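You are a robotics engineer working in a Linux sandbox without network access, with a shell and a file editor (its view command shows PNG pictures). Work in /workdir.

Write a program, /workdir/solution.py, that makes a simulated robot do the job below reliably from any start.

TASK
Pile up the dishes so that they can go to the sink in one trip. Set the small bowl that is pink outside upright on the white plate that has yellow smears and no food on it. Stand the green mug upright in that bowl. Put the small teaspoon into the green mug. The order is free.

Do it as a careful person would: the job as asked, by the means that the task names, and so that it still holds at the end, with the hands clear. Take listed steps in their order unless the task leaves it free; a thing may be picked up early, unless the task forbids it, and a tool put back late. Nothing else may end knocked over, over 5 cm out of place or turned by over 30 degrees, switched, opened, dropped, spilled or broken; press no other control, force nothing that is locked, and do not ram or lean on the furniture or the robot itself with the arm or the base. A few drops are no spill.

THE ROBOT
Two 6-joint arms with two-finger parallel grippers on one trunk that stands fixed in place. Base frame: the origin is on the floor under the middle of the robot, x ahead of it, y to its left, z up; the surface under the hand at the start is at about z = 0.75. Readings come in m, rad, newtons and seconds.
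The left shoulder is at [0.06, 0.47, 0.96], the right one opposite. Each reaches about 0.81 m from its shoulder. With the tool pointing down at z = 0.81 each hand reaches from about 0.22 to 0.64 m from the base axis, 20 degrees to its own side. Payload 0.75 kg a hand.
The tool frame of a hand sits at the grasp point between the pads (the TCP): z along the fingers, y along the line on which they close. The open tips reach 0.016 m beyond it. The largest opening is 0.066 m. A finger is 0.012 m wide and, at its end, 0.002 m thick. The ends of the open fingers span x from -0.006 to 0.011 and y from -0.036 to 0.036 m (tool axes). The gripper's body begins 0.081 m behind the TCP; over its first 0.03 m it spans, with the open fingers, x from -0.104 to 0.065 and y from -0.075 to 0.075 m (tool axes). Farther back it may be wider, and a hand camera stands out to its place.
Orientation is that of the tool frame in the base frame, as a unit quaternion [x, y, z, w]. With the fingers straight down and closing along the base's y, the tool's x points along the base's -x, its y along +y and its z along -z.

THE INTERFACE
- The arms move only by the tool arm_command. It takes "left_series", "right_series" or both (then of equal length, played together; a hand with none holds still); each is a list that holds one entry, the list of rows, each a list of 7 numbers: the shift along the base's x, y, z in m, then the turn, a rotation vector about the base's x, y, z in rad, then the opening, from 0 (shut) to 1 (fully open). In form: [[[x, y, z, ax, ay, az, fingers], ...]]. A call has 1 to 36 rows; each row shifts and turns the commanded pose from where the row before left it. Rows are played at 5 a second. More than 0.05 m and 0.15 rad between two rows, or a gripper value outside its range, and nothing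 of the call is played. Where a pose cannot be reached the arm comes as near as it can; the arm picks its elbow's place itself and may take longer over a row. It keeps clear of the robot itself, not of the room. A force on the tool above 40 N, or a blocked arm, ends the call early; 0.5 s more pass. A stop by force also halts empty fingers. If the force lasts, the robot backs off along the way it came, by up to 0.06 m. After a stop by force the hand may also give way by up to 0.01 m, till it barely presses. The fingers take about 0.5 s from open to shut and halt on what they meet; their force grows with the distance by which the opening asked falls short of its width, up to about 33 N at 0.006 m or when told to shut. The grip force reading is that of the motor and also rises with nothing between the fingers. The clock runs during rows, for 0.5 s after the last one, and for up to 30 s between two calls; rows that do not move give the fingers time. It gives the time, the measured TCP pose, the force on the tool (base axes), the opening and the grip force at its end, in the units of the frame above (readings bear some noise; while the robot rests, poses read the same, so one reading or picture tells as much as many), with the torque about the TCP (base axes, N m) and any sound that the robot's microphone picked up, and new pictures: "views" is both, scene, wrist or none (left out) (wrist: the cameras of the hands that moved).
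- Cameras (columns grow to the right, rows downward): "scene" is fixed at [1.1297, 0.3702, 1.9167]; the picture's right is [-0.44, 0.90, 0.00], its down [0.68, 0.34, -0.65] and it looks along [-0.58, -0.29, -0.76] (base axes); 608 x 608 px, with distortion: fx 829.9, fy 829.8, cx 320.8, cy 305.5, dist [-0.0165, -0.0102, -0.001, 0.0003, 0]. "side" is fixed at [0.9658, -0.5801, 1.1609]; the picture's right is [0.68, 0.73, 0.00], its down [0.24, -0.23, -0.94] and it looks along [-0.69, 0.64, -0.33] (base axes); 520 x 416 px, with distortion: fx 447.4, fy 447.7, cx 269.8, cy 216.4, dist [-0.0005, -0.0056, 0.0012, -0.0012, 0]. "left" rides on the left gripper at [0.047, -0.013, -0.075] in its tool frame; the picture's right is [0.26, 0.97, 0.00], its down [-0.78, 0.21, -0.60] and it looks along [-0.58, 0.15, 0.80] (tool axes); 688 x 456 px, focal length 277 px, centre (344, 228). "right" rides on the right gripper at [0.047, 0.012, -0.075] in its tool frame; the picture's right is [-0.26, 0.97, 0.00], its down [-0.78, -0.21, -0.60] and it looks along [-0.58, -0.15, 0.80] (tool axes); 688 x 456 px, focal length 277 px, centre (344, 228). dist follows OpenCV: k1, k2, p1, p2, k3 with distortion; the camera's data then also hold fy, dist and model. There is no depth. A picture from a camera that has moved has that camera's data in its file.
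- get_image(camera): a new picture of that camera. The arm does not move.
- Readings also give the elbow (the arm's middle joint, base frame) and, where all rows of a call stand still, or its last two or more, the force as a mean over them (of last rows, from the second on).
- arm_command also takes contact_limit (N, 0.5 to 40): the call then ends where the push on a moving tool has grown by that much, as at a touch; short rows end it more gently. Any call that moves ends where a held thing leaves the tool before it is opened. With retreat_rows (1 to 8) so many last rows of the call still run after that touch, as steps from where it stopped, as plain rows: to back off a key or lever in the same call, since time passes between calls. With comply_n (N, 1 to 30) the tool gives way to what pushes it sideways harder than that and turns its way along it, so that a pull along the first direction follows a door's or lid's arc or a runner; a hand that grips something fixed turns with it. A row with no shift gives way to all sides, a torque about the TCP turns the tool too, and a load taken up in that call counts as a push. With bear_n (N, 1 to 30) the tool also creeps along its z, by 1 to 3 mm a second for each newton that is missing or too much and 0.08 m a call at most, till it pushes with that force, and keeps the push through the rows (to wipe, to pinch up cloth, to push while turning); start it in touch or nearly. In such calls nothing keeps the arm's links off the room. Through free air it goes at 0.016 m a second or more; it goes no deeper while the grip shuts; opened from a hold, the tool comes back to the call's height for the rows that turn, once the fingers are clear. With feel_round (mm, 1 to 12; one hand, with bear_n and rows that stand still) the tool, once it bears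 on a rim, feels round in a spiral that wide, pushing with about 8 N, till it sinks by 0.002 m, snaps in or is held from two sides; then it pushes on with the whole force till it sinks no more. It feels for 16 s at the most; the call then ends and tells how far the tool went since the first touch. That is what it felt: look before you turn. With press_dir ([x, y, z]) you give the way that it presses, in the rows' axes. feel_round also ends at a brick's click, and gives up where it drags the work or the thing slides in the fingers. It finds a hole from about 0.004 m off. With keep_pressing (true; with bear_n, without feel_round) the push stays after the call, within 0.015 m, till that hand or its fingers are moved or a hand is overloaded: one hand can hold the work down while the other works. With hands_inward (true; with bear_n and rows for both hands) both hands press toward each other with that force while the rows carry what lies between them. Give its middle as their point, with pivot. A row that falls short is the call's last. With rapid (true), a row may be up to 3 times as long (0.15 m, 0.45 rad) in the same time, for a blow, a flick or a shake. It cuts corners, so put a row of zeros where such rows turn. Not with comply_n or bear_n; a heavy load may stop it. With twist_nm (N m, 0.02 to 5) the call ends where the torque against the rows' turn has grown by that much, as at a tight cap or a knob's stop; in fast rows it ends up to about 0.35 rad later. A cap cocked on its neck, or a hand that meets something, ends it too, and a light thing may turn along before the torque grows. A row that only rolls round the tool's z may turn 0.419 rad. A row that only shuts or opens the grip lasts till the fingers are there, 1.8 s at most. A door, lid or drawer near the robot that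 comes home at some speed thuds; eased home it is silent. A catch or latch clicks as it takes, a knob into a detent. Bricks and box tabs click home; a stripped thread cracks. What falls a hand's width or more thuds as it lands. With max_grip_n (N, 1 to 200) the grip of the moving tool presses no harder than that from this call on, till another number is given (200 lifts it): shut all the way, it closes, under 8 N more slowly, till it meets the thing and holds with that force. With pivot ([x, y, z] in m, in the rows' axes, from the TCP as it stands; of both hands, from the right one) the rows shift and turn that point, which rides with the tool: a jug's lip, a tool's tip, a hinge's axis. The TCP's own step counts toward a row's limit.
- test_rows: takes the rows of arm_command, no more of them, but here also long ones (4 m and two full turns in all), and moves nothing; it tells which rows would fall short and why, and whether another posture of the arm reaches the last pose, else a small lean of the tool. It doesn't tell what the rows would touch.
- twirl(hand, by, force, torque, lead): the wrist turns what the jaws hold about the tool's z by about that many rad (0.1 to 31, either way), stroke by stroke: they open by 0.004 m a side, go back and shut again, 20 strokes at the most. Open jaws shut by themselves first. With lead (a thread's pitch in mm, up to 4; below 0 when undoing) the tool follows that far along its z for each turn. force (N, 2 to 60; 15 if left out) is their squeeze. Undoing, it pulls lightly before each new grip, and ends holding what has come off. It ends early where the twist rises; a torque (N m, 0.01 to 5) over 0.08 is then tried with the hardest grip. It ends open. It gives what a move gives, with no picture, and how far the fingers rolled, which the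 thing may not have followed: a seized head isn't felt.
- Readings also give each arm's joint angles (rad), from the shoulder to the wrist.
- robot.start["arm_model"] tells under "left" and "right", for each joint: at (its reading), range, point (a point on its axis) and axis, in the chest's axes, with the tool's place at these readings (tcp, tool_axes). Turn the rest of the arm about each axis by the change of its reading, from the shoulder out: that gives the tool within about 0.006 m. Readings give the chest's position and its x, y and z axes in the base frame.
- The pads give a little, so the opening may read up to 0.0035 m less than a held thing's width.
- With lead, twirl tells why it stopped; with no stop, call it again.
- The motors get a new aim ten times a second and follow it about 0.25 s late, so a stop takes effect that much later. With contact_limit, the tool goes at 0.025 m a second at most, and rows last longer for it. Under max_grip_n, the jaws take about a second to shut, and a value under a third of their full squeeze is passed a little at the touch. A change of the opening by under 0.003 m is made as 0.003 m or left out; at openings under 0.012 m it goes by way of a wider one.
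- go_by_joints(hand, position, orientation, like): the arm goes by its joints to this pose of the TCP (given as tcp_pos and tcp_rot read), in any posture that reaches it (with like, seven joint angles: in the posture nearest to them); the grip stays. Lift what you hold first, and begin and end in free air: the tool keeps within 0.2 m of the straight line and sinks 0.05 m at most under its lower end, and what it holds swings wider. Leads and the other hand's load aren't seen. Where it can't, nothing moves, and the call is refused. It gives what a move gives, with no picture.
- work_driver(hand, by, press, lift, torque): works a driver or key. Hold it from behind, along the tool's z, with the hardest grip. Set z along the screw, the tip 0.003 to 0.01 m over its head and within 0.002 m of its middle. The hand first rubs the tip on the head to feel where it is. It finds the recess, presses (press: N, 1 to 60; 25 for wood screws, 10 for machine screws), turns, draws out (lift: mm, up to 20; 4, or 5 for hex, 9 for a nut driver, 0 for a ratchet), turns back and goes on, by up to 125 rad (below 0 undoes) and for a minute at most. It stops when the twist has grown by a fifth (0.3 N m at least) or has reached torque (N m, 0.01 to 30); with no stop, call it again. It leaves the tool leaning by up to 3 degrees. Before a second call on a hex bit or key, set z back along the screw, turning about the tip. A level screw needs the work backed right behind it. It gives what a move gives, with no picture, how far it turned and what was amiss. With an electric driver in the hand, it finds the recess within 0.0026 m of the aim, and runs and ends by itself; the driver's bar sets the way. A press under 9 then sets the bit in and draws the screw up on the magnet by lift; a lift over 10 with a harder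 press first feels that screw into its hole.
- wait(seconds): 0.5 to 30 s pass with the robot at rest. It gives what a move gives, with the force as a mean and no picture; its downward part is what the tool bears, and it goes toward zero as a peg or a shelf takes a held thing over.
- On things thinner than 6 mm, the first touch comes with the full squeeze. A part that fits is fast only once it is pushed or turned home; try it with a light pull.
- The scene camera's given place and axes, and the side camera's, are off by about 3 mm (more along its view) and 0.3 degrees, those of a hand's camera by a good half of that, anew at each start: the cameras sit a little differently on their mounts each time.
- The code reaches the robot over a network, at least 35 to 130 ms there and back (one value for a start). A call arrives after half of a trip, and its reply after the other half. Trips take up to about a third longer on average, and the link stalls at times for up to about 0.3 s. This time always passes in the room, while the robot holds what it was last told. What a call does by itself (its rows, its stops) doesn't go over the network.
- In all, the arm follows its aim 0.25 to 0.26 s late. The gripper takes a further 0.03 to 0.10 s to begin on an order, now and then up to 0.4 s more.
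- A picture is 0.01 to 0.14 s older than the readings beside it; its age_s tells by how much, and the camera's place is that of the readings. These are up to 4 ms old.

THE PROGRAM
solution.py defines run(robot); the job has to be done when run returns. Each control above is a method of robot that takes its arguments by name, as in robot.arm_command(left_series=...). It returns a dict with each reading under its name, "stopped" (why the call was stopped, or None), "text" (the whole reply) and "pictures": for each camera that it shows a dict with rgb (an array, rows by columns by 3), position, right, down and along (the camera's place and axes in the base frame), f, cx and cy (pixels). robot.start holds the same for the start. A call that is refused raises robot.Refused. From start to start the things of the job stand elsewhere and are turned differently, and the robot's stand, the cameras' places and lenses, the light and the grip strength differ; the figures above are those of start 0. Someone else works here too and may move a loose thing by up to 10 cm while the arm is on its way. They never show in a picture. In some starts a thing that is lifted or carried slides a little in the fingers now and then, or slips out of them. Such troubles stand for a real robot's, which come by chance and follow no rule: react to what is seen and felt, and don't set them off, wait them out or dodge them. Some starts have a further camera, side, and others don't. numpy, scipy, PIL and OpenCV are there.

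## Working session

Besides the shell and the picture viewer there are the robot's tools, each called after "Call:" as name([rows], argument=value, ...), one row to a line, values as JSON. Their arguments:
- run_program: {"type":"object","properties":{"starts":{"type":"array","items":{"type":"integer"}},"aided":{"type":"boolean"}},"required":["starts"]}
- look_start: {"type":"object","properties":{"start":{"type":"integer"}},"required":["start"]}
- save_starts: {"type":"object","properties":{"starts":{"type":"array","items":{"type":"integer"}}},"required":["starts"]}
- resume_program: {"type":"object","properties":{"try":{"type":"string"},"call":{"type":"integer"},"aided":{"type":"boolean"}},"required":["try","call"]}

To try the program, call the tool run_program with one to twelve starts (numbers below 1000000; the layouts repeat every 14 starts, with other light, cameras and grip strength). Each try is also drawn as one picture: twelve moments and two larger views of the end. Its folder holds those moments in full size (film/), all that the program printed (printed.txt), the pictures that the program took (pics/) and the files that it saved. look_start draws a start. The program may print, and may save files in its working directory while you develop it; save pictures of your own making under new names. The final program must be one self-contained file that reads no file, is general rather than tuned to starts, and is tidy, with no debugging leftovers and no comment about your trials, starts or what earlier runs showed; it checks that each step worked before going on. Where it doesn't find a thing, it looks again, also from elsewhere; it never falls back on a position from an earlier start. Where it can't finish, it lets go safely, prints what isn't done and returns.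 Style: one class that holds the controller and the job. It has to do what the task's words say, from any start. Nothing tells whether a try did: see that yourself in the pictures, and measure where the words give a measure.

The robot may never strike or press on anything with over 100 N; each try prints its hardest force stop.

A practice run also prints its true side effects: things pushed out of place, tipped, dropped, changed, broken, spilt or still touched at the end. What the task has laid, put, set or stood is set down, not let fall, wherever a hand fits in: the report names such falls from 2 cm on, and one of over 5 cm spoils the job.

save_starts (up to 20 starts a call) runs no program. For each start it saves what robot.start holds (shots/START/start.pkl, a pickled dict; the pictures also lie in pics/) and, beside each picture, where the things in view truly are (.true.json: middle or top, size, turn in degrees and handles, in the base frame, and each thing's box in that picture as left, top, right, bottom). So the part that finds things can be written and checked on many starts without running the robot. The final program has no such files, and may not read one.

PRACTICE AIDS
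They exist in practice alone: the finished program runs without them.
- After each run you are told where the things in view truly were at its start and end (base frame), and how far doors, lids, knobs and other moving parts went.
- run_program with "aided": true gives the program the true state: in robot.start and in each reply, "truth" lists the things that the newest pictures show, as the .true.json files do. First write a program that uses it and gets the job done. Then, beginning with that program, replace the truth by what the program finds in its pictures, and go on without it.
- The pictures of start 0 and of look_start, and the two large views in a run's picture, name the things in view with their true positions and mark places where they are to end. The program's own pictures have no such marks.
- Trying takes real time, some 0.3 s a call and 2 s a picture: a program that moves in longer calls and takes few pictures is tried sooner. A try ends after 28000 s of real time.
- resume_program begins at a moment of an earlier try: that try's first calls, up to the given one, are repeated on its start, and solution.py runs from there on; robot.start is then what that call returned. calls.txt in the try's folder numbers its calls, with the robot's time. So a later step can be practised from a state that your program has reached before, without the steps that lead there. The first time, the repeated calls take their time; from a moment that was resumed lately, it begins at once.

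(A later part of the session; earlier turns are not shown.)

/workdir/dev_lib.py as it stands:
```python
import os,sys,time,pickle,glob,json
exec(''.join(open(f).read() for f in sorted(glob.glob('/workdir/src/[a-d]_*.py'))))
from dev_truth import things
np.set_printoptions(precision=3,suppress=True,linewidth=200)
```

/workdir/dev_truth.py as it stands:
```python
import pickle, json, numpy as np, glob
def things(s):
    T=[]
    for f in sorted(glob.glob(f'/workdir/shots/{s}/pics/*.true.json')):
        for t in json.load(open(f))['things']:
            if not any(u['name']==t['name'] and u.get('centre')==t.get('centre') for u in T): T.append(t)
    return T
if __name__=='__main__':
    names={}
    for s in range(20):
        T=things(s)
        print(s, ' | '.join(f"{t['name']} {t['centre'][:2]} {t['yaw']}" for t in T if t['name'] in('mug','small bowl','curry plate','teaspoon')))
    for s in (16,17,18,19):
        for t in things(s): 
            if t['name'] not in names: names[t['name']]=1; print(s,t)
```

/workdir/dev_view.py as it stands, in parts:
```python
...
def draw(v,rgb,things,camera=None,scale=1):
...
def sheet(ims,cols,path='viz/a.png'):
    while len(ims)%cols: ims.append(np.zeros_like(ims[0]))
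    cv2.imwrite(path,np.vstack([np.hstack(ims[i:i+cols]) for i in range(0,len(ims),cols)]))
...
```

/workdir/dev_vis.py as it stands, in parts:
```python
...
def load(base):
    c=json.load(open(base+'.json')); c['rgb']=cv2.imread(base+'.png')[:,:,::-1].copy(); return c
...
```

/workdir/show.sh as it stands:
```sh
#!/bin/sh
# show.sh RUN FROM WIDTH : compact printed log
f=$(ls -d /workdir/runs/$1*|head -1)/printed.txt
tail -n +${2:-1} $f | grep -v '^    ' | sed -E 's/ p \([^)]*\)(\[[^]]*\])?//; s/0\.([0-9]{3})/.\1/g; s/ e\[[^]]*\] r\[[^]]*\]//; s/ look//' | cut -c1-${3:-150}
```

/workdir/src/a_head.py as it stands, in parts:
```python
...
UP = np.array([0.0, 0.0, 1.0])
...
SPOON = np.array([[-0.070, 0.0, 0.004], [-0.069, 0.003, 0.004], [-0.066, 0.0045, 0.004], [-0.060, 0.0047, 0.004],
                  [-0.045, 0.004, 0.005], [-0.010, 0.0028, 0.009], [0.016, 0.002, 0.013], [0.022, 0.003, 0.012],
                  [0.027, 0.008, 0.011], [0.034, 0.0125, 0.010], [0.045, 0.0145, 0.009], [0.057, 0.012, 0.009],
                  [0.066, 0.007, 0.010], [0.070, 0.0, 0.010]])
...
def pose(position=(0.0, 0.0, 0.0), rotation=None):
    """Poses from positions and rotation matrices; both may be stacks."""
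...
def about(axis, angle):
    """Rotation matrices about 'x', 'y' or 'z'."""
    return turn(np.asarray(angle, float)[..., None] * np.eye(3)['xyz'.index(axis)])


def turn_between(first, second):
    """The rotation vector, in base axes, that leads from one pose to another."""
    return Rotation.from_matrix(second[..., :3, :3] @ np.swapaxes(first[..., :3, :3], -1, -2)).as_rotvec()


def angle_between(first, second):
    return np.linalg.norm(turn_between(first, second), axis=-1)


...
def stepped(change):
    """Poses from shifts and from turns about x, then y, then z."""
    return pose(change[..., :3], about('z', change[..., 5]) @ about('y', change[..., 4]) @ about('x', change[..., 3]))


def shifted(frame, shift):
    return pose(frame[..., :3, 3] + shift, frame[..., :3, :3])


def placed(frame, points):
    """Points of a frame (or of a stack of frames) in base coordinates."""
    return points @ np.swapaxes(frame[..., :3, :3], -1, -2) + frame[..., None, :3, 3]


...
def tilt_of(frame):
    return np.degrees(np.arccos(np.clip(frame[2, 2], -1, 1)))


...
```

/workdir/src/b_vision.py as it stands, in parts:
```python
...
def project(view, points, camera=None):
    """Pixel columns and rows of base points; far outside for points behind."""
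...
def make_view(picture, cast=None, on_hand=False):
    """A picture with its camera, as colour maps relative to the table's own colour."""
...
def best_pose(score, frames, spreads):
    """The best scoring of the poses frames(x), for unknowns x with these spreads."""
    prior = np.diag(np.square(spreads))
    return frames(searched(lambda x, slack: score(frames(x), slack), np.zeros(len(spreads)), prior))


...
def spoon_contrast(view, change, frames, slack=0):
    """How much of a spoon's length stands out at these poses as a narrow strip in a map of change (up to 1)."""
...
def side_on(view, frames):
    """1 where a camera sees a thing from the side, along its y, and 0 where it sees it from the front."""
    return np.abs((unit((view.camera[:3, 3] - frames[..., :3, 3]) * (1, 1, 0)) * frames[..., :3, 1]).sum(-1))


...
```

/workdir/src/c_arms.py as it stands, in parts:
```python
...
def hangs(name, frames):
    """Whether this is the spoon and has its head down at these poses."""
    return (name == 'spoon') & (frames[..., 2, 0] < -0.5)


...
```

```bash
cd /workdir && ./show.sh 064_start256 1 150 | sed -n '22,200p'; awk '{printf "%s:%s%s ", $1,$2,($4=="get_image"?"i":"")}' runs/063_start256/calls.txt | fold -w 200; grep -v -E 'arm_command$|get_image$' runs/063_start256/calls.txt | head; ls runs/063_start256/pics | grep png | tr '\n' ' ' | sed 's/.png//g; s/_scene/s/g; s/_right/r/g; s/_left/l/g'
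```

```text
62 82s SURVEY m (.483 .116 .750 t0)[7 0 0 T0] b (.358 -.027 .755 t0)[6 1 0 T0] s (.547 -.081 .750 t0)[6 6 0 T0]
UNDONE ['mug', 'spoon']
PLAN mug left 1.14 direct elbow 1.28 tilt 0 0 
65 90s l S:bmp W: g.0419 m (.483 .117 .750 t0)[7 1 1 T0]
68 92s l S:bmp W: g.0419 m (.483 .115 .750 t0)[6 -1 1 T0]
72 96s l S:bmp W: g.0419 m (.482 .114 .750 t0)[6 -2 1 T0]
77 101s l S:bmp W: g.0042 m* (.485 .117 .774 t1)[1 -4 -1 T1]
81 106s l S:bmp W: g.0042 m* (.359 -.015 .861 t1)[4 -1 3 T1]
84 110s l S:bmp W: g.0042 m* (.358 -.017 .797 t1)[4 -2 3 T1]
90 land [9.9 6.3 3.9 2.7 2.1 2. ]
94 128s SURVEY m (.371 -.011 .773 t13)[8 4 -3 T9] b (.358 -.027 .755 t0)[6 1 0 T0] s (.547 -.081 .750 t0)[6 6 0 T0]
UNDONE ['mug', 'spoon']
PLAN mug right 2.38 direct elbow 1.54 tilt 38 35 
97 134s r S:bmp W: g.0419 m (.368 -.015 .772 t11)[6 1 -3 T9]
100 137s r S:bmp W: g.0419 m (.368 -.016 .772 t12)[5 1 -3 T9]
104 141s r S:bmp W: g.0419 m (.364 -.017 .771 t8)[4 -0 -3 T8]
109 146s r S:bmp W: g.0048 m* (.359 -.014 .793 t5)[-1 4 -3 T5]
113 150s r S:bmp W: g.0048 m* (.362 -.022 .857 t2)[-0 6 -3 T4]
116 152s r S:bmp W: g.0048 m* (.360 -.034 .798 t5)[2 -4 -0 T2]
121 land [8.6 6.7 3.7 0.5 0.3]
125 168s SURVEY m (.362 -.012 .772 t6)[6 1 -3 T5] b (.360 -.029 .755 t0)[7 1 0 T0] s (.548 -.083 .750 t0)[7 4 0 T0]
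UNDONE ['spoon']
PLAN spoon right 5.30 relay elbow 0.91 tilt 18 18 along -24 skew 15
127 176s sight z.853 s (.542 -.080 .753 t0)[1 7 3 T0]
129 178s sight z.797 s (.542 -.080 .749 t2)[1 7 -1 T0]
137 land [14.8 11.7 10.8  6.5  2.1  1.5  1.4  1.5]
138 186s sight z.767 s (.542 -.080 .750 t2)[1 7 -0 T0]
143 191s r S:bmp W: g.0016 s* (.545 -.085 .774 t2)[2 4 -2 T88]
144 SLIDE spoon [-8. -3.  0.] g.0016 T86 z.791
147 197s r S:bmp W: g.0016 s* (.470 -.199 .776 t0)[-1 9 -4 T87]
151 200s r S:bmp W: g.0016 s* (.470 -.200 .773 t0)[-1 9 -4 T86]
156 land [11.   7.8  3.2 -0.1 -1.4]
160 215s SURVEY m (.363 -.012 .773 t7)[6 1 -3 T5] b (.360 -.029 .755 t0)[7 1 0 T0] s (.487 -.194 .750 t0)[9 9 0 T0]
UNDONE ['spoon']
PLAN spoon right 1.82 direct elbow 1.34 tilt 18 54 along -33 skew 0
163 221s r S:bmp W: g.0659 s (.487 -.194 .750 t0)[9 9 0 T0]
166 232s sight z.852 s (.486 -.202 .745 t2)[8 1 -5 T0]
168 234s sight z.792 s (.485 -.200 .742 t1)[7 3 -8 T0]
175 land [16.7 11.9  8.1  5.1  4.   3.9  4. ]
176 241s sight z.766 s (.485 -.200 .748 t1)[7 2 -2 T0]
180 244s r S:bmp W: g.0070 s* (.484 -.202 .765 t1)[7 2 -0 T2]
181 STOPPED stopped in row 9 (right hand): the held thing left the tool; the comma
181 SLIDE spoon [15.  5. 40.] g.0000 T5 z.757
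Trouble: the right arm was stopped: stopped in row 9 (right hand): the held thing left the tool; the commanded pose is now the measured one
186 260s SURVEY m (.357 -.015 .773 t5)[3 -1 -2 T5] b (.360 -.029 .755 t0)[7 1 0 T0] s (.492 -.196 .750 t0)[7 9 0 T5]
UNDONE ['spoon']
PLAN spoon right 2.37 direct elbow 1.31 tilt 9 63 along -33 skew 0
189 269s r S:bmp W: g.0659 s (.492 -.196 .750 t0)[7 9 0 T5]
192 280s sight z.854 s (.490 -.200 .753 t2)[5 6 3 T5]
194 282s sight z.799 s (.489 -.199 .751 t2)[4 6 1 T5]
203 land [17.6 16.2 11.4  7.6  3.  -1.  -1.7 -2.  -1.9]
204 291s sight z.767 s (.491 -.200 .751 t0)[6 5 1 T5]
209 296s r S:bmp W: g.0067 s* (.491 -.200 .776 t2)[6 5 1 T3]
210 SLIDE spoon [ 1.  2. -7.] g.0067 T74 z.999
213 305s r S:bmp W: g.0067 s* (.381 -.010 .998 t72)[5 6 -3 T75]
217 308s r S:bmp W: g.0064 s* (.381 -.014 .955 t72)[5 5 -5 T75]
220 312s r S:bmp W: g.0064 s* (.382 -.010 .870 t72)[2 6 -7 T76]
222 land [ 2.4 -0.6]
226 325s SURVEY m (.367 -.012 .772 t7)[10 1 -4 T5] b (.360 -.029 .755 t0)[7 1 0 T0]
229 331s l S:bmp W: g.0659 
232 333s l S:bmp W: g.0659 
UNDONE []
TILTS {'b': 0, 'p': 0, 'm': 5, 's': 73}
END calls 233 clock 338.5 cpu 28
1:3.0 2:7.3 3:7.4i 4:7.5i 5:7.6i 6:12.9 7:12.9i 8:13.0i 9:15.0 10:15.1i 11:15.1i 12:16.7 13:18.9 14:19.9 15:19.9i 16:20.0i 17:22.4 18:23.9 19:24.0i 20:24.0i 21:29.0 22:30.0 23:30.0i 24:30.1i 25:32.2 2
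6:32.3i 27:32.4i 28:34.2 29:35.2 30:36.1 31:37.1 32:38.1 33:38.8 34:40.6 35:42.8 36:47.9 37:48.0i 38:53.4 39:53.5i 40:53.5i 41:55.6 42:55.6i 43:55.7i 44:57.4 45:59.7 46:59.8i 47:59.8i 48:62.2 49:63.8 
50:65.0 51:65.0i 52:65.1i 53:71.3 54:72.2 55:73.2 56:74.2 57:74.2i 58:74.3i 59:77.0 60:78.0 61:78.0i 62:78.1i 63:79.8 64:80.8 65:81.8 66:82.7 67:83.7 68:84.7 69:86.6 70:88.8 71:94.2 72:94.2i 73:101.7 
74:101.7i 75:103.8 76:103.9i 77:105.2 78:106.1 79:107.1 80:108.0 81:109.0 82:110.0 83:110.9 84:111.7 85:111.8i 86:118.5 87:120.0 88:121.2 89:121.3i 90:121.3i 91:126.4 92:130.8 93:131.9 94:132.9 95:133
.0i 96:133.0i 97:134.9 98:135.0i 99:135.1i 100:136.5 101:136.6i 102:136.7i 103:138.6 104:139.5 105:140.5 106:141.4 107:142.4 108:143.6 109:147.4 110:148.3 111:149.3 112:150.1 113:151.0 114:152.4 115:1
52.4i 116:152.5i 117:157.6 118:161.9 119:163.2 120:163.2i 121:163.3i 122:164.8 123:165.7 124:166.7 125:167.6 126:167.7i 127:167.8i 128:169.6 129:170.7 130:172.2 131:175.8 132:176.9 133:177.9 134:178.8
 135:179.8 136:180.9 137:181.6 138:182.6 139:184.2 140:185.8 141:185.9i 142:185.9i 143:187.7 144:189.1 145:189.1i 146:189.2i 147:190.7 148:191.6 149:192.6 150:193.5 151:193.6i 152:193.7i 153:195.5 154
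:196.7 155:198.1 156:201.8 157:203.1 158:204.1 159:205.0 160:206.0 161:206.9 162:207.7 163:208.7 164:209.6 165:210.6 166:211.5 167:212.5 168:213.3 169:215.1 170:217.2 171:218.6 172:224.6 173:224.6i 17
4:231.9 175:232.0i 176:234.2 177:234.3i 178:235.8 179:236.8 180:237.7 181:238.7 182:239.6 183:240.4 184:240.4i 185:242.3 186:243.7 187:244.6 188:245.6 189:246.6 190:247.5 191:248.5 192:249.4 193:250.4
 194:251.3 195:252.1 196:252.2i 197:253.9 198:255.6 199:256.8 200:256.8i 201:256.9i 202:263.4 203:264.3 204:264.4i 205:264.4i 206:265.9 207:266.0i 208:266.0i 209:267.9 210:268.9 211:269.9 212:270.8 21
3:271.8 214:273.9 215:276.1 216:281.9 217:281.9i 218:287.4 219:287.5i 220:287.5i 221:293.0 222:297.8 223:297.9i 224:299.9 225:300.0i 226:301.3 227:302.2 228:302.3i 229:304.0 230:304.9 231:305.9 232:30
7.1 233:308.0 234:309.0 235:309.9 236:310.7 237:310.7i 238:312.8 239:314.6 240:314.6i 241:314.7i 242:319.8 243:324.1 244:325.1 245:325.1i 246:325.2i 247:327.6 248:328.6 249:328.6i 250:328.7i 251:333.3
 252:334.3 253:334.4i 254:334.4i 255:338.4 256:339.4 257:339.5i 258:339.5i 259:342.0 260:343.2 261:344.4 262:345.3 263:347.3 264:349.4 265:350.8 266:355.2 267:359.3 268:359.4i 269:366.1 270:366.1i 271
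:366.2i 272:371.2 273:371.3i 274:371.3i 275:377.1 276:381.7 277:381.8i 278:381.8i 279:384.1 280:384.2i 281:384.2i 282:385.9 283:388.0 284:388.1i 285:388.1i 286:390.2 287:391.8 288:392.9 289:393.0i 290
:393.1i 291:399.8 292:401.0 293:401.0i 294:401.1i 295:402.8 296:402.8i 297:402.9i 298:404.6 299:405.6 300:406.5 301:407.5 302:409.4 303:411.6 304:417.8 305:417.8i 306:422.9 307:423.0i 308:423.0i 309:4
25.2 310:425.2i 311:425.3i 312:426.8 313:427.8 314:427.8i 315:428.0i 316:429.3 317:430.3 318:432.5 319:432.5i 320:432.6i 321:434.7 322:436.3 323:437.4 324:437.5i 325:437.6i 326:440.3 327:441.2 328:442
.2 329:442.2i 330:442.3i 331:444.6 332:444.6i 333:444.7i 334:446.4 335:447.4 336:448.4 337:449.3 338:451.1 339:453.2 340:458.2 341:458.3i 342:462.2 343:462.3i 344:462.4i 345:464.6 346:464.6i 347:464.7
i 348:466.1 349:468.2 350:468.3i 351:468.3i 352:470.7 353:472.2 354:472.3i 355:472.3i 356:478.1 357:478.1i 358:478.2i 359:481.1 360:482.1 361:482.1i 362:482.2i 363:484.0 364:485.0 365:486.0 366:487.0 
367:487.9 368:488.9 369:489.6 370:491.4 371:493.6 372:498.7 373:498.8i 374:504.7 375:504.7i 376:504.8i 377:510.5 000l 000r 000s 000_side 004l 005r 006s 009s 010l 012s 013l 017s 018l 021s 022l 026s 027l 029s 030l 042s 045s 046l 048s 049l 052s 053l 058s 059l 065s 066l 069s 070l 083s 086r 088r 098r 103s 104r 110s 111r 113s 114r 116s 117r 131s 132r 137s 138r 143s 144r 159s 160r 163s 164r 169s 170r 193s 195r 197r 205r 218r 222s 223r 226s 227r 229s 230r 240s 242s 243r 246r 248r 251r 261r 264s 265r 269s 270r 273s 274r 277s 278r 281s 282r 293s 295s 296l 298s 299l 302s 303l 305s 306l 309s 310l 314s 315l 318s 319l 321s 322l 330s 332s 333r 335s 336r 339s 340r 344s 345r 349s 350r 354s 355r 357s 358r 366s 368s 369l 371s 372l 375s 376l 379s 380l 382s 383l 386s 387l 398s 400s 401l 
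```

```bash
cd /workdir && cat > dev_sheet.py <<'E'
import sys,glob,cv2,numpy as np
R=glob.glob(f'runs/{sys.argv[1]}*')[0]; cx,cy,h=map(int,sys.argv[2].split(',')); tiles=[]
for n in sys.argv[3:]:
    f=glob.glob(f'{R}/pics/{int(n):03d}_*.png')[0]; im=cv2.imread(f)
    if 'scene' in f: im=cv2.resize(cv2.copyMakeBorder(im,h,h,h,h,0)[cy:cy+2*h,cx:cx+2*h],(300,300),interpolation=cv2.INTER_CUBIC)
    else: im=cv2.resize(im[0:400,144:544],(300,300),interpolation=cv2.INTER_AREA)
    im=(255*(im/255.)**0.75).astype(np.uint8)
    cv2.putText(im,n,(4,18),0,.6,(0,255,255),2); tiles.append(im)
while len(tiles)%5: tiles.append(0*tiles[0])
cv2.imwrite('viz/a.png',np.vstack([np.hstack(tiles[i:i+5]) for i in range(0,len(tiles),5)]))
E
python dev_sheet.py 063_start256 270,330,130 83 98 104 111 114 117 131 132 137 138 143 144 159 160 163 164 169 170 193 195
```

```text
(no output)
```

View /workdir/viz/a.png

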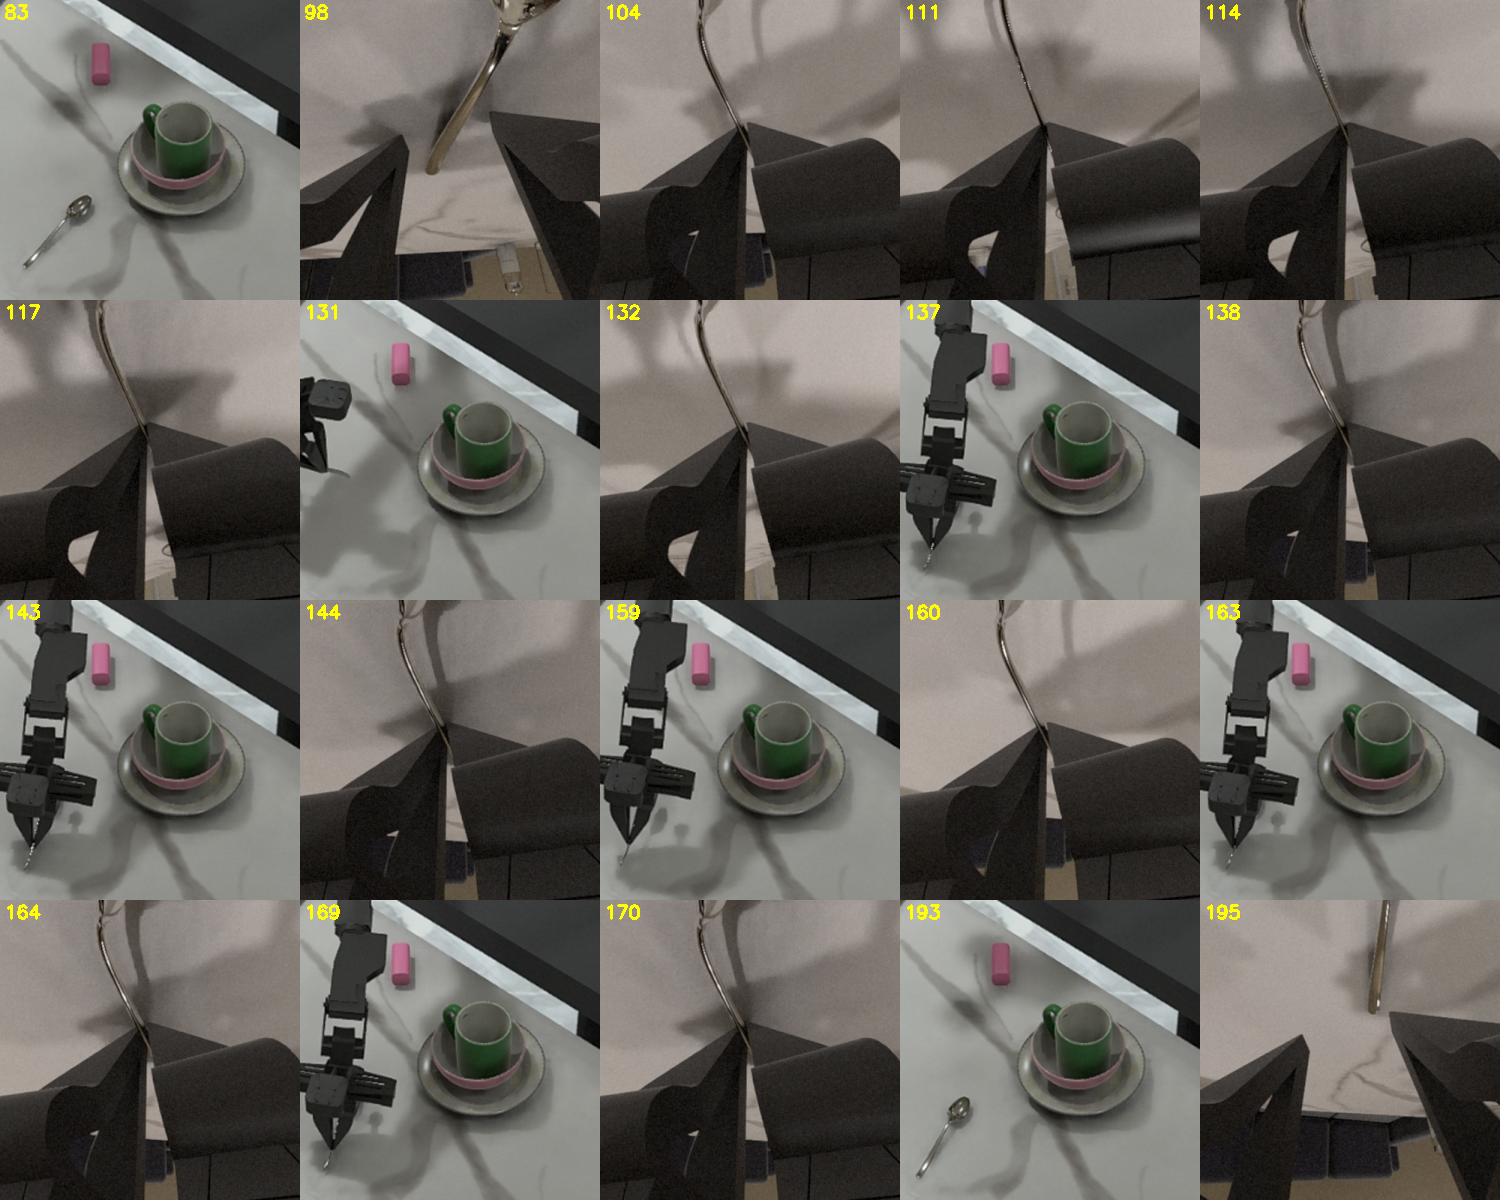

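```bash
cd /workdir && python dev_sheet.py 063_start256 270,310,110 240 242 261 264 265 269 270 273 274 277 278 281 282 293 295 296 298 299 302 330
```

```text
(no output)
```

View /workdir/viz/a.png

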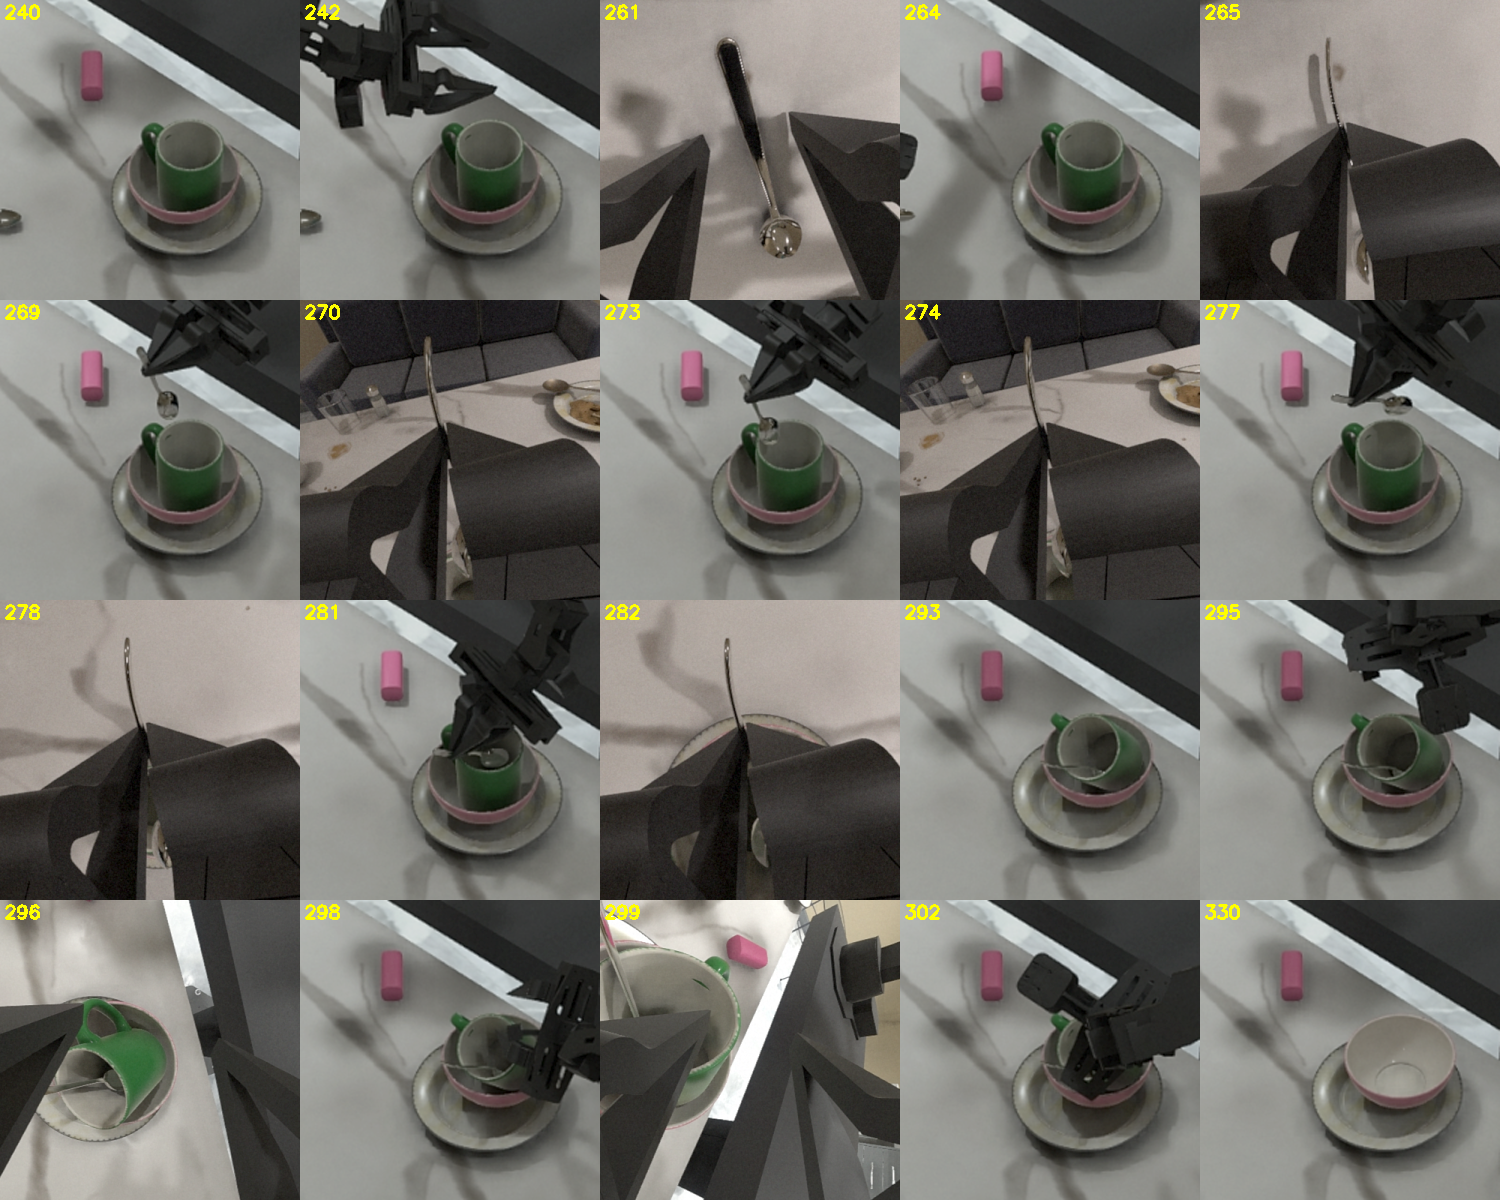

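```bash
cd /workdir && sed -n '/^def spoon_points/,/^def on_level/p' src/b_vision.py; cat runs/063_start256/pics/274_right.json | tr -d ' \n'; grep -l -E "g0\.00[0-3][0-9] .*s\*|s\*.*g0\.00[0-3]" runs/0[4-6]*/printed.txt | wc -l;  ls -d runs/0[4-6]*_* | wc -l
```

```text
def spoon_points(along, across, margin=0.0):
    """Points of the spoon: `across` runs from -1 to 1 over its width plus a margin."""
    along, across = grid(along, across).T
    half = np.interp(along, SPOON[:, 0], SPOON[:, 1]) + margin
    return np.c_[along, across * half, np.interp(along, SPOON[:, 0], SPOON[:, 2])]


def spoon_evidence(view, frames, grain, slack=0, head_only=False):
    """How well a view shows glinting metal against a plain ground at these poses (up to 1).

    `grain` is the number of pixels over which a sharp edge changes.
    """
    shade = view.maps['dark']
    if ('metal', grain, slack) not in view.votes:
        view.votes['metal', grain, slack] = (cv2.dilate(shade, disc(slack)),
                                             cv2.morphologyEx(shade, cv2.MORPH_GRADIENT, disc(grain)))
    darkest, glint = view.votes['metal', grain, slack]

    def at(points):
        return pixel_index(view, project(view, placed(frames, points)))

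    ring = SPOON_HEAD + 0.031 * heading(circle(12))
    ground = at(ring if head_only else np.r_[spoon_points(np.arange(-0.07, 0.071, 0.014), (-1, 1), 0.010),
                                             spoon_points((-0.080, 0.079), (-1, 0, 1))])
    level = np.median(shade[ground], -1)[..., None]

    def odd(values):
        return np.clip((np.abs(values - level) - 0.05) / 0.11, 0, 1)

    def metal(index):
        shown = view.open_to['dark'][index]
        return (odd(darkest[index]) * shown).mean(-1) * np.clip(glint[index] * shown / 0.12, 0, 1).mean(-1)

    clutter = np.where(view.open_to['dark'][ground], odd(shade[ground]), 0.6).mean(-1)
    head = metal(at(spoon_points(np.arange(0.032, 0.068, 0.008), (-0.75, 0, 0.75))))
    if head_only:
        return head - 1.3 * clutter
    return np.sqrt(head * metal(at(spoon_points(np.arange(-0.067, 0.026, 0.005), (-0.5, 0.5))))) - 1.3 * clutter


def find_spoons(view, area):
    """Spoon-like poses on the table within an area, with their evidence, best first."""
    head = pose(-SPOON_HEAD * (1, 0, 0))
    spots = on_level(area, 0.006)
    distance = np.linalg.norm(view.camera[:3, 3] - spots[:, :3, 3].mean(0))
    grain = int(np.clip(np.round(0.0025 * view.fx / distance), 2, 6))
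    found = []
    for spot, _ in peaks(spots, spoon_evidence(view, spots @ head, grain, 1, head_only=True), 0.1, 0.02, most=10):
        moves = grid(*[(-0.005, 0.0, 0.005)] * 2, [0.0], [0.0], [0.0], circle(90))
        frames = nudged(spot, moves) @ head
        frame = frames[spoon_evidence(view, frames, grain, grain).argmax()]
        for step in (0.002, 0.001):
            moves = grid(*[np.arange(-2, 3) * step] * 2, [0.0], [0.0], [0.0], np.arange(-2, 3) * step * 15)
            scores = spoon_evidence(view, nudged(frame, moves), grain)
            frame = nudged(frame, moves[np.argsort(scores)[-6:]].mean(0))
        found.append((frame, scores.max()))
    return sorted(found, key=lambda item: -item[1])


def edges_along(view, pixels, along, slack):
    """The votes for edges that run the given way at these pixels: those that darken to one side, and to the other."""
    direction = np.round(np.arctan2(along[..., 0], -along[..., 1]) * 8 / np.pi).astype(np.intp) % 8
    layers, index = edge_votes(view, 'dark', slack), pixel_index(view, pixels)
    return layers[(direction, *index)] / 255, layers[(direction + 8, *index)] / 255


def spoon_edges(view, frames, slack):
    """For the spoon at these poses, the pixels of its outline that show as a sharp edge, and those in sight."""
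    corners = np.r_[SPOON, SPOON[-2::-1] * (1, -1, 1)]
    way = np.r_[0.0, np.cumsum(np.linalg.norm(np.diff(corners, axis=0), axis=1))]
    points = np.stack([np.interp(np.arange(0, way[-1], 0.003), way, values) for values in corners.T], -1)
    pixels = project(view, placed(frames, points))
    along = np.roll(pixels, -1, -2) - np.roll(pixels, 1, -2)
    lengths = np.linalg.norm(along, axis=-1).clip(0, 30) / 2 * view.open_to['dark'][pixel_index(view, pixels)]
    return (lengths * np.maximum(*edges_along(view, pixels, along, slack))).sum(-1), lengths.sum(-1)


def searched(score, start, covariance):
    """The best scoring values within a prior, found by ever narrower sampling round the best so far."""
    random, root = np.random.default_rng(0), np.linalg.cholesky(covariance)
    best = np.zeros((1, len(start)))
    for scale, slack, count in ((1.3, 7, 2400), (0.5, 4, 900), (0.3, 4, 500), (0.17, 2, 400), (0.09, 2, 400)):
        steps = scale * random.standard_normal((count, len(start)))
        tries = np.r_[best, best[random.integers(len(best), size=count)] + steps]
        best = tries[np.argsort(0.005 * np.square(tries).sum(1) - score(start + tries @ root.T, slack))[:16]]
    return start + root @ best[:4].mean(0)


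def best_pose(score, frames, spreads):
    """The best scoring of the poses frames(x), for unknowns x with these spreads."""
    prior = np.diag(np.square(spreads))
    return frames(searched(lambda x, slack: score(frames(x), slack), np.zeros(len(spreads)), prior))


def joint_evidence(views, name, frames, slack):
    """The evidence of several views, in which a hand's close view counts double."""
    return sum(2 * evidence(view, name, frames, slack) if view.on_hand else evidence(view, name, frames, slack // 2)
               for view in views)


def rocked(views, name, frame, prior):
    """The pose that the views bear out best, of a dish that is shifted and turned about its middle within a prior."""
    def frames(changes):
        return nudged(middle_of(name, frame), changes) @ pose(-ROUND[name].height / 2 * UP)

    return frames(searched(lambda x, slack: joint_evidence(views, name, frames(x), slack), np.zeros(6), prior))


def fitted_spoon(view, frame, spreads):
    """The spoon's pose near a guess, either way round, in a close view, or None if its outline does not show."""
    def score(frames, slack):
        shown, in_sight = spoon_edges(view, frames, slack)
        return (shown - 0.5 * in_sight) / 400

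    guesses = frame @ pose(rotation=about('z', circle(2)))
    fits = [best_pose(score, lambda x: guess @ stepped(x), spreads) for guess in guesses]
    frame = max(fits, key=lambda fit: score(fit, 2))
    shown, in_sight = spoon_edges(view, frame, 2)
    return frame if shown > max(0.7 * in_sight, 180) else None


def spoon_contrast(view, change, frames, slack=0):
    """How much of a spoon's length stands out at these poses as a narrow strip in a map of change (up to 1)."""
    along = np.arange(-0.068, 0.0681, 0.004)
    head = np.interp(along, (0.02, 0.035), (0, 1))
    pixels = project(view, placed(frames, spoon_points(along, (0, 1)) - 0.003 * np.repeat(head, 2)[:, None] * UP))
    middle, side = pixels[..., ::2, :], pixels[..., 1::2, :]
    span = middle[..., -1:, :] - middle[..., :1, :]
    normal = unit(span) @ np.array([[0.0, 1.0], [-1.0, 0.0]])
    scale = view.fx / np.linalg.norm(frames[..., None, :3, 3] - view.camera[:3, 3], axis=-1)
    half = np.maximum(np.abs(((side - middle) * normal).sum(-1)), (0.001 + 0.004 * head) * scale) + 3 + slack

    def at(picture, way):
        return map_coordinates(picture, np.moveaxis(middle + way * half[..., None] * normal, -1, 0)[::-1], order=1)

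    on = at(cv2.dilate(change, disc(slack + 1)), 0)
    strip = np.clip((on - np.maximum(at(change, -1), at(change, 1))) / 0.12, 0, 1)
    length = np.linalg.norm(span, axis=-1) / (scale * np.ptp(along))
    return np.average(length * strip - 0.4 * np.clip(1 - on / 0.1, 0, 1), -1, 1 + 2 * head)


def side_on(view, frames):
    """1 where a camera sees a thing from the side, along its y, and 0 where it sees it from the front."""
    return np.abs((unit((view.camera[:3, 3] - frames[..., :3, 3]) * (1, 1, 0)) * frames[..., :3, 1]).sum(-1))


def swung_spoon(view, backdrop, tool, guess):
    """The pose of the hanging spoon if it has clearly swung in the fingers, else None.
    `backdrop` is an earlier view of the same camera."""
    change = np.abs(view.maps['dark'] - backdrop.maps['dark']).clip(0, 0.3)
    along = (placed(tool, 0.012 * UP[None])[0] - guess[:3, 3]) @ guess[:3, 0]
    pinch = pose((along, 0.0, np.interp(along, SPOON[:, 0], SPOON[:, 2])))

    def fit(swing):
        spreads = np.array([0.005, 0.004, 0.004, 0.15, swing, 0.03])
        most = 2.5 * spreads
        frame = best_pose(lambda frames, slack: spoon_contrast(view, change, frames, (slack - 1) // 2),
                          lambda x: guess @ pinch @ stepped(np.clip(x, -most, most)) @ np.linalg.inv(pinch), spreads)
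        return frame, spoon_contrast(view, change, frame)

    frame, score = fit(0.25)
    return frame if side_on(view, tool) > 0.4 and score > max(fit(0.03)[1] + 0.2, 0.35) else None


def spoon_in_mug(view, mug):
    """The pose of a spoon that, seen from above, runs as a thin strip
    from the mug's floor up across its plain inside, or None."""
    side, aside, back = grid(circle(90), np.arange(-0.018, 0.019, 0.006), (0.01, 0.025)).T
    tips = aside[:, None] * heading(side + np.pi / 2) - back[:, None] * heading(side) + ROUND['mug'].floor * UP
    rims = 0.033 * heading(side) + ROUND['mug'].height * UP
    pixels = project(view, placed(mug, tips[:, None] + np.linspace(0.4, 0.95, 24)[:, None] * (rims - tips)[:, None]))
    along = pixels[:, -1:] - pixels[:, :1]
    strips = np.minimum(*edges_along(view, pixels, along, 4)).mean(1) * (np.linalg.norm(along[:, 0], axis=1) > 25)
    best = strips.argmax()
    if strips[best] < 0.4:
        return None
    down = unit(tips[best] - rims[best])
    across = unit(np.cross(UP, down))
    return mug @ pose(tips[best] - SPOON[-1, 0] * down, np.c_[down, across, np.cross(down, across)])


def shows(view, name, frame, slack=3):
    """Whether a view bears out a round thing at this pose, as far as it is in sight."""
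    facing = frame @ end_for_end(name, frame, view.camera)
    votes, in_sight, pixels = rim_votes(view, name, facing, slack, view.camera, 120)
    lengths = in_sight * np.linalg.norm(np.roll(pixels, 1, 0) - pixels, axis=1).clip(0, 30)
    return (lengths @ votes > max(120, 0.5 * lengths.sum())
            or evidence(view, name, frame, slack, count=80) > max(0.08, 0.35 * in_sight.mean()))


def on_level(area, step):
{"position":[0.3099,-0.0315,1.0333],"right":[-0.0625,-0.9819,-0.1785],"down":[-0.769,0.1614,-0.6186],"along":[0.6362,0.0986,-0.7652],"f":277.0,"cx":344.0,"cy":228.0,"age_s":0.03}39
104
```

```bash
cd /workdir && cat dev_view.py | head -50; cat > dev_sw.py <<'E'
from dev_lib import *
rows=[]
for f in sorted(glob.glob('runs/0[3-6]*/log.pkl')):
    try: log,snaps=pickle.load(open(f,'rb'))
    except Exception: continue
    prev=None
    for s in snaps:
        if s[0]=='look' and s[4]['held'] and s[4]['held'].name=='spoon':
            st=s[4]; h=st['held']; fr=st['things']['spoon']; t=s[5].get('spoon')
            rows.append((f[5:-8],s[2],st['gap'][h.hand],hangs('spoon',fr),fr,t,h.pose))
import collections
runs=collections.defaultdict(list)
for r in rows: runs[r[0]].append(r)
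edge=[k for k,v in runs.items() if any(r[2]<0.0035 for r in v)]
print(len(runs),'runs',len(edge),'on edge', sum(any(r[2]<0.0035 and r[3] for r in runs[k]) for k in edge),'hanging on edge')
print(np.histogram([r[2] for r in rows],np.arange(0,0.011,0.001))[0])
for k,v in runs.items():
    for a,b in zip(v,v[1:]):
        if b[3] and a[3] and b[1]-a[1]<12 and angle_between(a[6],b[6])>0.1: print(k,a[1],'gap %.4f'%a[2],'swing %.0f'%np.degrees(angle_between(a[6],b[6])),'true tilt',a[5] and a[5]['tilt'],'est %.0f'%tilt_of(a[4]))
print(rows[-1][5])
E
python dev_sw.py
```

```text
from dev_lib import *
from PIL import Image
import copy
class Run:
    def __init__(s,tag):
        s.dir=glob.glob(f'/workdir/runs/{tag}*')[0]; s.log,s.snaps=pickle.load(open(s.dir+'/log.pkl','rb'))
        s.files={}; 
        nums={c:sorted(glob.glob(f'{s.dir}/pics/*_{c}.png')) for c in ('scene','left','right','side')}
        for n,name,kw,rep in s.log:
            for c in rep['pictures']: s.files[n,c]=nums[c].pop(0)
        s.looks=[x for x in s.snaps if x[0] in('look','survey')]
    def pic(s,n,c):
        rep=[e for e in s.log if e[0]==n][0][3]
        return dict(rep['pictures'][c],rgb=np.array(Image.open(s.files[n,c]).convert('RGB')))
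    def pics(s,snap):
        kind,hand,n=snap[:3]
        if n==0: return {c:s.pic(0,c) for c in ('scene','left','right')}
        out={}
        for (k,c) in sorted(s.files):
            if k>n and k<=n+2 and c not in out: out[c]=s.pic(k,c)
        return out
    def find(s,n): return min(s.looks,key=lambda x:abs(x[2]+(2 if x[0]=='look' else 1)-n))
    def job(s,state):
        j=DishPiler.__new__(DishPiler); vars(j).update(copy.deepcopy(state)); j.park=lambda h:None; return j
def draw(v,rgb,things,camera=None,scale=1):
    camera=v.camera if camera is None else camera
    im=cv2.resize(np.ascontiguousarray(rgb[:,:,::-1]),None,fx=scale,fy=scale,interpolation=cv2.INTER_CUBIC)
    for n,f in things.items():
        if n=='spoon': P=spoon_points(SPOON[:,0],(-1,1))
        else:
            P=outline(v,n,f,camera,40)[0]
            if n=='mug': P=np.r_[P,np.insert(HANDLE,1,0.0,axis=1)]
        for u in project(v,placed(f,P),camera):
            if abs(u).max()<3000: cv2.circle(im,tuple(int(round(a)) for a in (u+0.5)*scale-0.5),1,(255,255,0),-1)
    return im
def panel(R,snap,state=None,gain=1.0):
    kind,hand,n,before,after,truth=snap; st=state or after; P=R.pics(snap); j=R.job(st)
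    v=make_view(P['scene']); im=draw(v,P['scene']['rgb'],j.things,scale=1.5)
    c=project(v,(j.tool(hand)[:3,3] if hand else j.things.get('plate',pose((0.4,0,0.8)))[:3,3]+(0.08,0,0.03))[None])[0]*1.5
    a=cv2.getRectSubPix(im,(342,342),(float(c[0]),float(c[1])))
    if hand:
        w=make_view(P[hand]); cam=j.tool(hand)@np.linalg.inv(forward(hand,j.joints[hand]))@w.camera
        b=draw(w,P[hand]['rgb'],j.things,cam,0.75)
    else: b=cv2.resize(P['scene']['rgb'][133:,:,::-1],(516,342))
    out=np.hstack([a,b]); out=np.clip(out*gain,0,255).astype(np.uint8); cv2.putText(out,str(n+(2 if hand else 1)),(4,18),0,0.6,(0,255,255),2); return out
def sheet(ims,cols,path='viz/a.png'):
    while len(ims)%cols: ims.append(np.zeros_like(ims[0]))
    cv2.imwrite(path,np.vstack([np.hstack(ims[i:i+cols]) for i in range(0,len(ims),cols)]))
if __name__=='__main__':
    R=Run(sys.argv[1]); sheet([panel(R,R.find(int(n)),gain=1.25) for n in sys.argv[2:]],2)
79 runs 45 on edge 30 hanging on edge
[  0 139  36   0  18   9 111 128   1   0]
030_start124 89 gap 0.0012 swing 22 true tilt 98 est 72
031_start113 118 gap 0.0076 swing 20 true tilt 94 est 72
{'name': 'teaspoon', 'centre': [0.373, -0.016, 0.879], 'size': [0.14, 0.029, 0.014], 'yaw': 172.0, 'tilt': 76, 'foot_top_z': [0.81, 0.949], 'handles': [[0.377, -0.016, 0.898]]}
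```

```bash
cd /workdir && cat > dev_sw2.py <<'E'
from dev_lib import *
from dev_view import draw,sheet
from PIL import Image
D='runs/063_start256/pics/'
def pic(n,c): return dict(json.load(open(f'{D}{n:03d}_{c}.json')) if os.path.exists(f'{D}{n:03d}_{c}.json') else json.load(open(f'{D}000_{c}.json')),rgb=np.array(Image.open(f'{D}{n:03d}_{c}.png').convert('RGB')))
M=pose((0.047,0.012,-0.075),np.array([[-0.26,0.97,0],[-0.78,-0.21,-0.6],[-0.58,-0.15,0.8]]).T)
M[:3,:3]=Rotation.from_matrix(M[:3,:3]).as_matrix()
back=make_view(pic(240,'scene'))
tools={n:make_view(pic(n+1,'right')).camera@np.linalg.inv(M) for n in (264,269,273,277,281)}
tools[260]=make_view(pic(261,'right')).camera@np.linalg.inv(M)
for n,t in tools.items(): print(n,t[:3,3],'z',t[:3,2],'x',t[:3,0],'tilt',180-tilt_of(t),'side',side_on(back,t))
ims=[]
for n in (269,273,277,281):
    v=make_view(pic(n,'scene'),back.cast)
    change=np.abs(v.maps['dark']-back.maps['dark']).clip(0,0.3)
    c=project(v,tools[n][None,:3,3])[0]
    a=cv2.getRectSubPix(np.ascontiguousarray(pic(n,'scene')['rgb'][...,::-1]),(120,120),(float(c[0]),float(c[1]+15)))
    b=cv2.getRectSubPix((change*850).astype(np.uint8),(120,120),(float(c[0]),float(c[1]+15)))
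    ims+= [cv2.resize(a,None,fx=3,fy=3,interpolation=cv2.INTER_CUBIC),cv2.resize(cv2.cvtColor(b,cv2.COLOR_GRAY2BGR),None,fx=3,fy=3,interpolation=cv2.INTER_CUBIC)]
sheet(ims,4)
E
python dev_sw2.py
```

```text
264 [ 0.564 -0.231  0.782] z [-0.045 -0.054 -0.998] x [ 0.615 -0.788  0.015] tilt 4.032514507301329 side 0.9090986372120664
269 [ 0.371 -0.024  1.011] z [ 0.969 -0.017 -0.246] x [0.247 0.073 0.966] tilt 75.75430804797782 side 0.6906615524183554
273 [ 0.371 -0.024  0.969] z [ 0.97  -0.015 -0.243] x [0.244 0.071 0.967] tilt 75.92682198129428 side 0.6898146263171698
277 [ 0.375 -0.019  0.972] z [ 0.635 -0.169 -0.754] x [ 0.763 -0.011  0.646] tilt 41.091173947857385 side 0.767701653223671
281 [ 0.377 -0.021  0.884] z [ 0.636 -0.176 -0.751] x [ 0.762 -0.009  0.647] tilt 41.28812884634749 side 0.77144008334247
260 [ 0.565 -0.23   0.768] z [-0.036 -0.046 -0.998] x [ 0.618 -0.786  0.014] tilt 3.3478945300936687 side 0.9106600127595128
```

View /workdir/viz/a.png

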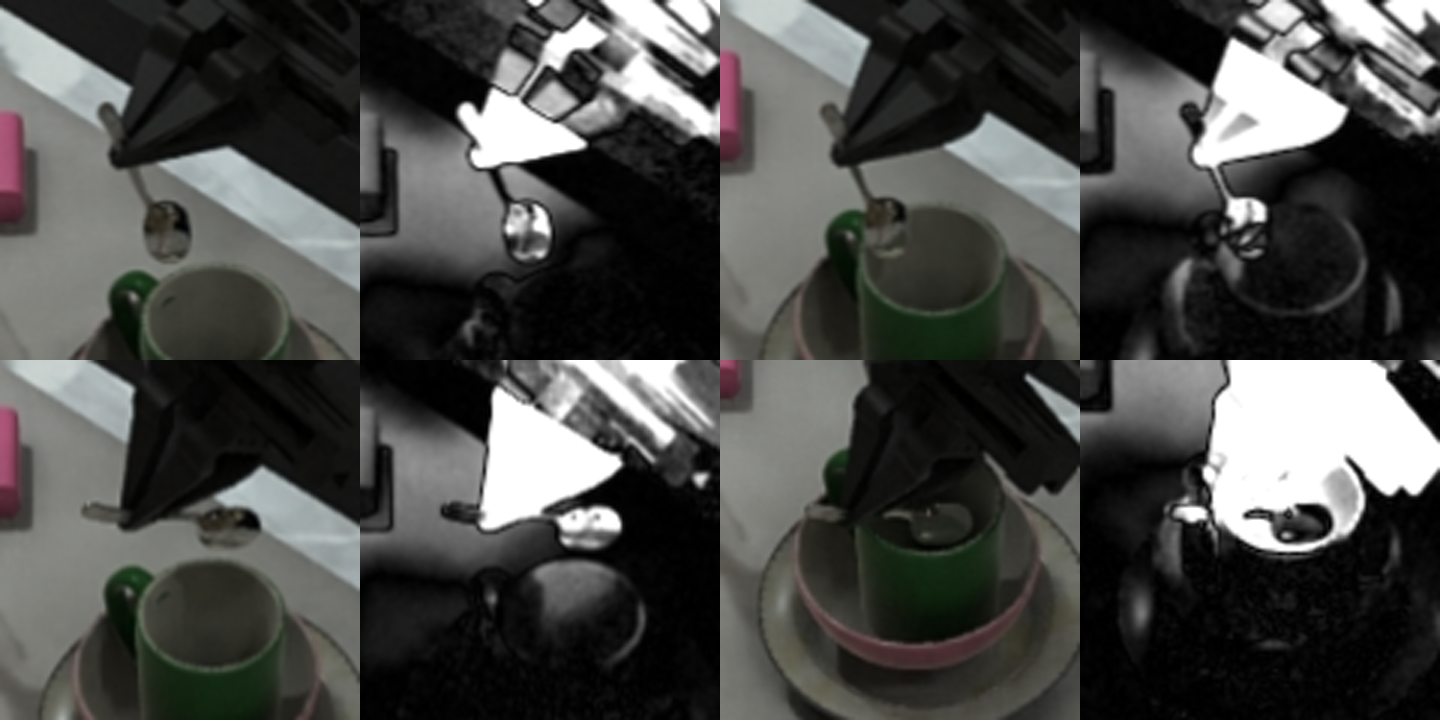

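```bash
cd /workdir && cat >> dev_sw2.py <<'E'
hold=pose((-0.033,0,0.002))@pose(rotation=about('y',np.pi))@pose((0,0,-0.016))
ims=[]
for n in (269,273,277):
  for dz in (-0.002,-0.008):
    tool=shifted(tools[n],dz*UP); guess=tool@np.linalg.inv(hold)
    view=make_view(pic(n,'scene'),back.cast)
    change = np.abs(view.maps['dark'] - back.maps['dark']).clip(0, 0.3)
    along = (placed(tool, 0.012 * UP[None])[0] - guess[:3, 3]) @ guess[:3, 0]
    pinch = pose((along, 0.0, np.interp(along, SPOON[:, 0], SPOON[:, 2])))
    def fit(swing):
        spreads = np.array([0.005, 0.004, 0.004, 0.15, swing, 0.03])
        most = 2.5 * spreads
        frame = best_pose(lambda frames, slack: spoon_contrast(view, change, frames, (slack - 1) // 2),
                          lambda x: guess @ pinch @ stepped(np.clip(x, -most, most)) @ np.linalg.inv(pinch), spreads)
        return frame, spoon_contrast(view, change, frame)
    c=project(v,tools[n][None,:3,3])[0]
    for sw in (0.03,0.25):
        f,s=fit(sw); print(n,dz,sw,'score %.2f'%s,np.degrees(turn_between(np.eye(4),np.linalg.inv(guess)@f)).round(),(f-guess)[:3,3])
        im=draw(view,cv2.cvtColor((change*850).astype(np.uint8),cv2.COLOR_GRAY2BGR)//2+pic(n,'scene')['rgb']//2,{'spoon':f},scale=3)
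        ims.append(cv2.getRectSubPix(im,(360,360),(3*float(c[0]),3*float(c[1]+15))))
sheet(ims,4)
E
python dev_sw2.py | tail -12
```

```text
269 -0.002 0.03 score 0.26 [-6.  2.  0.] [ 0.005 -0.002  0.   ]
269 -0.002 0.25 score 0.32 [-16.   8.   0.] [0.001 0.001 0.01 ]
269 -0.008 0.03 score 0.25 [-2.  0.  1.] [ 0.002 -0.005 -0.001]
269 -0.008 0.25 score 0.26 [-2.  3.  1.] [-0.    -0.005  0.001]
273 -0.002 0.03 score 0.30 [-6.  2.  1.] [ 0.006 -0.009  0.005]
273 -0.002 0.25 score 0.32 [-1. 17. -0.] [ 0.006 -0.     0.004]
273 -0.008 0.03 score 0.29 [-8.  2.  2.] [ 0.003 -0.01   0.006]
273 -0.008 0.25 score 0.27 [-0. 14.  0.] [ 0.006 -0.002  0.003]
277 -0.002 0.03 score 0.41 [ 4. -1. -1.] [ 0.007 -0.002 -0.003]
277 -0.002 0.25 score 0.41 [ 6. -0. -1.] [ 0.007 -0.001 -0.001]
277 -0.008 0.03 score 0.41 [ 5. -1. -1.] [ 0.006 -0.003  0.001]
277 -0.008 0.25 score 0.42 [ 9. -2. -1.] [ 0.004 -0.006 -0.   ]
```

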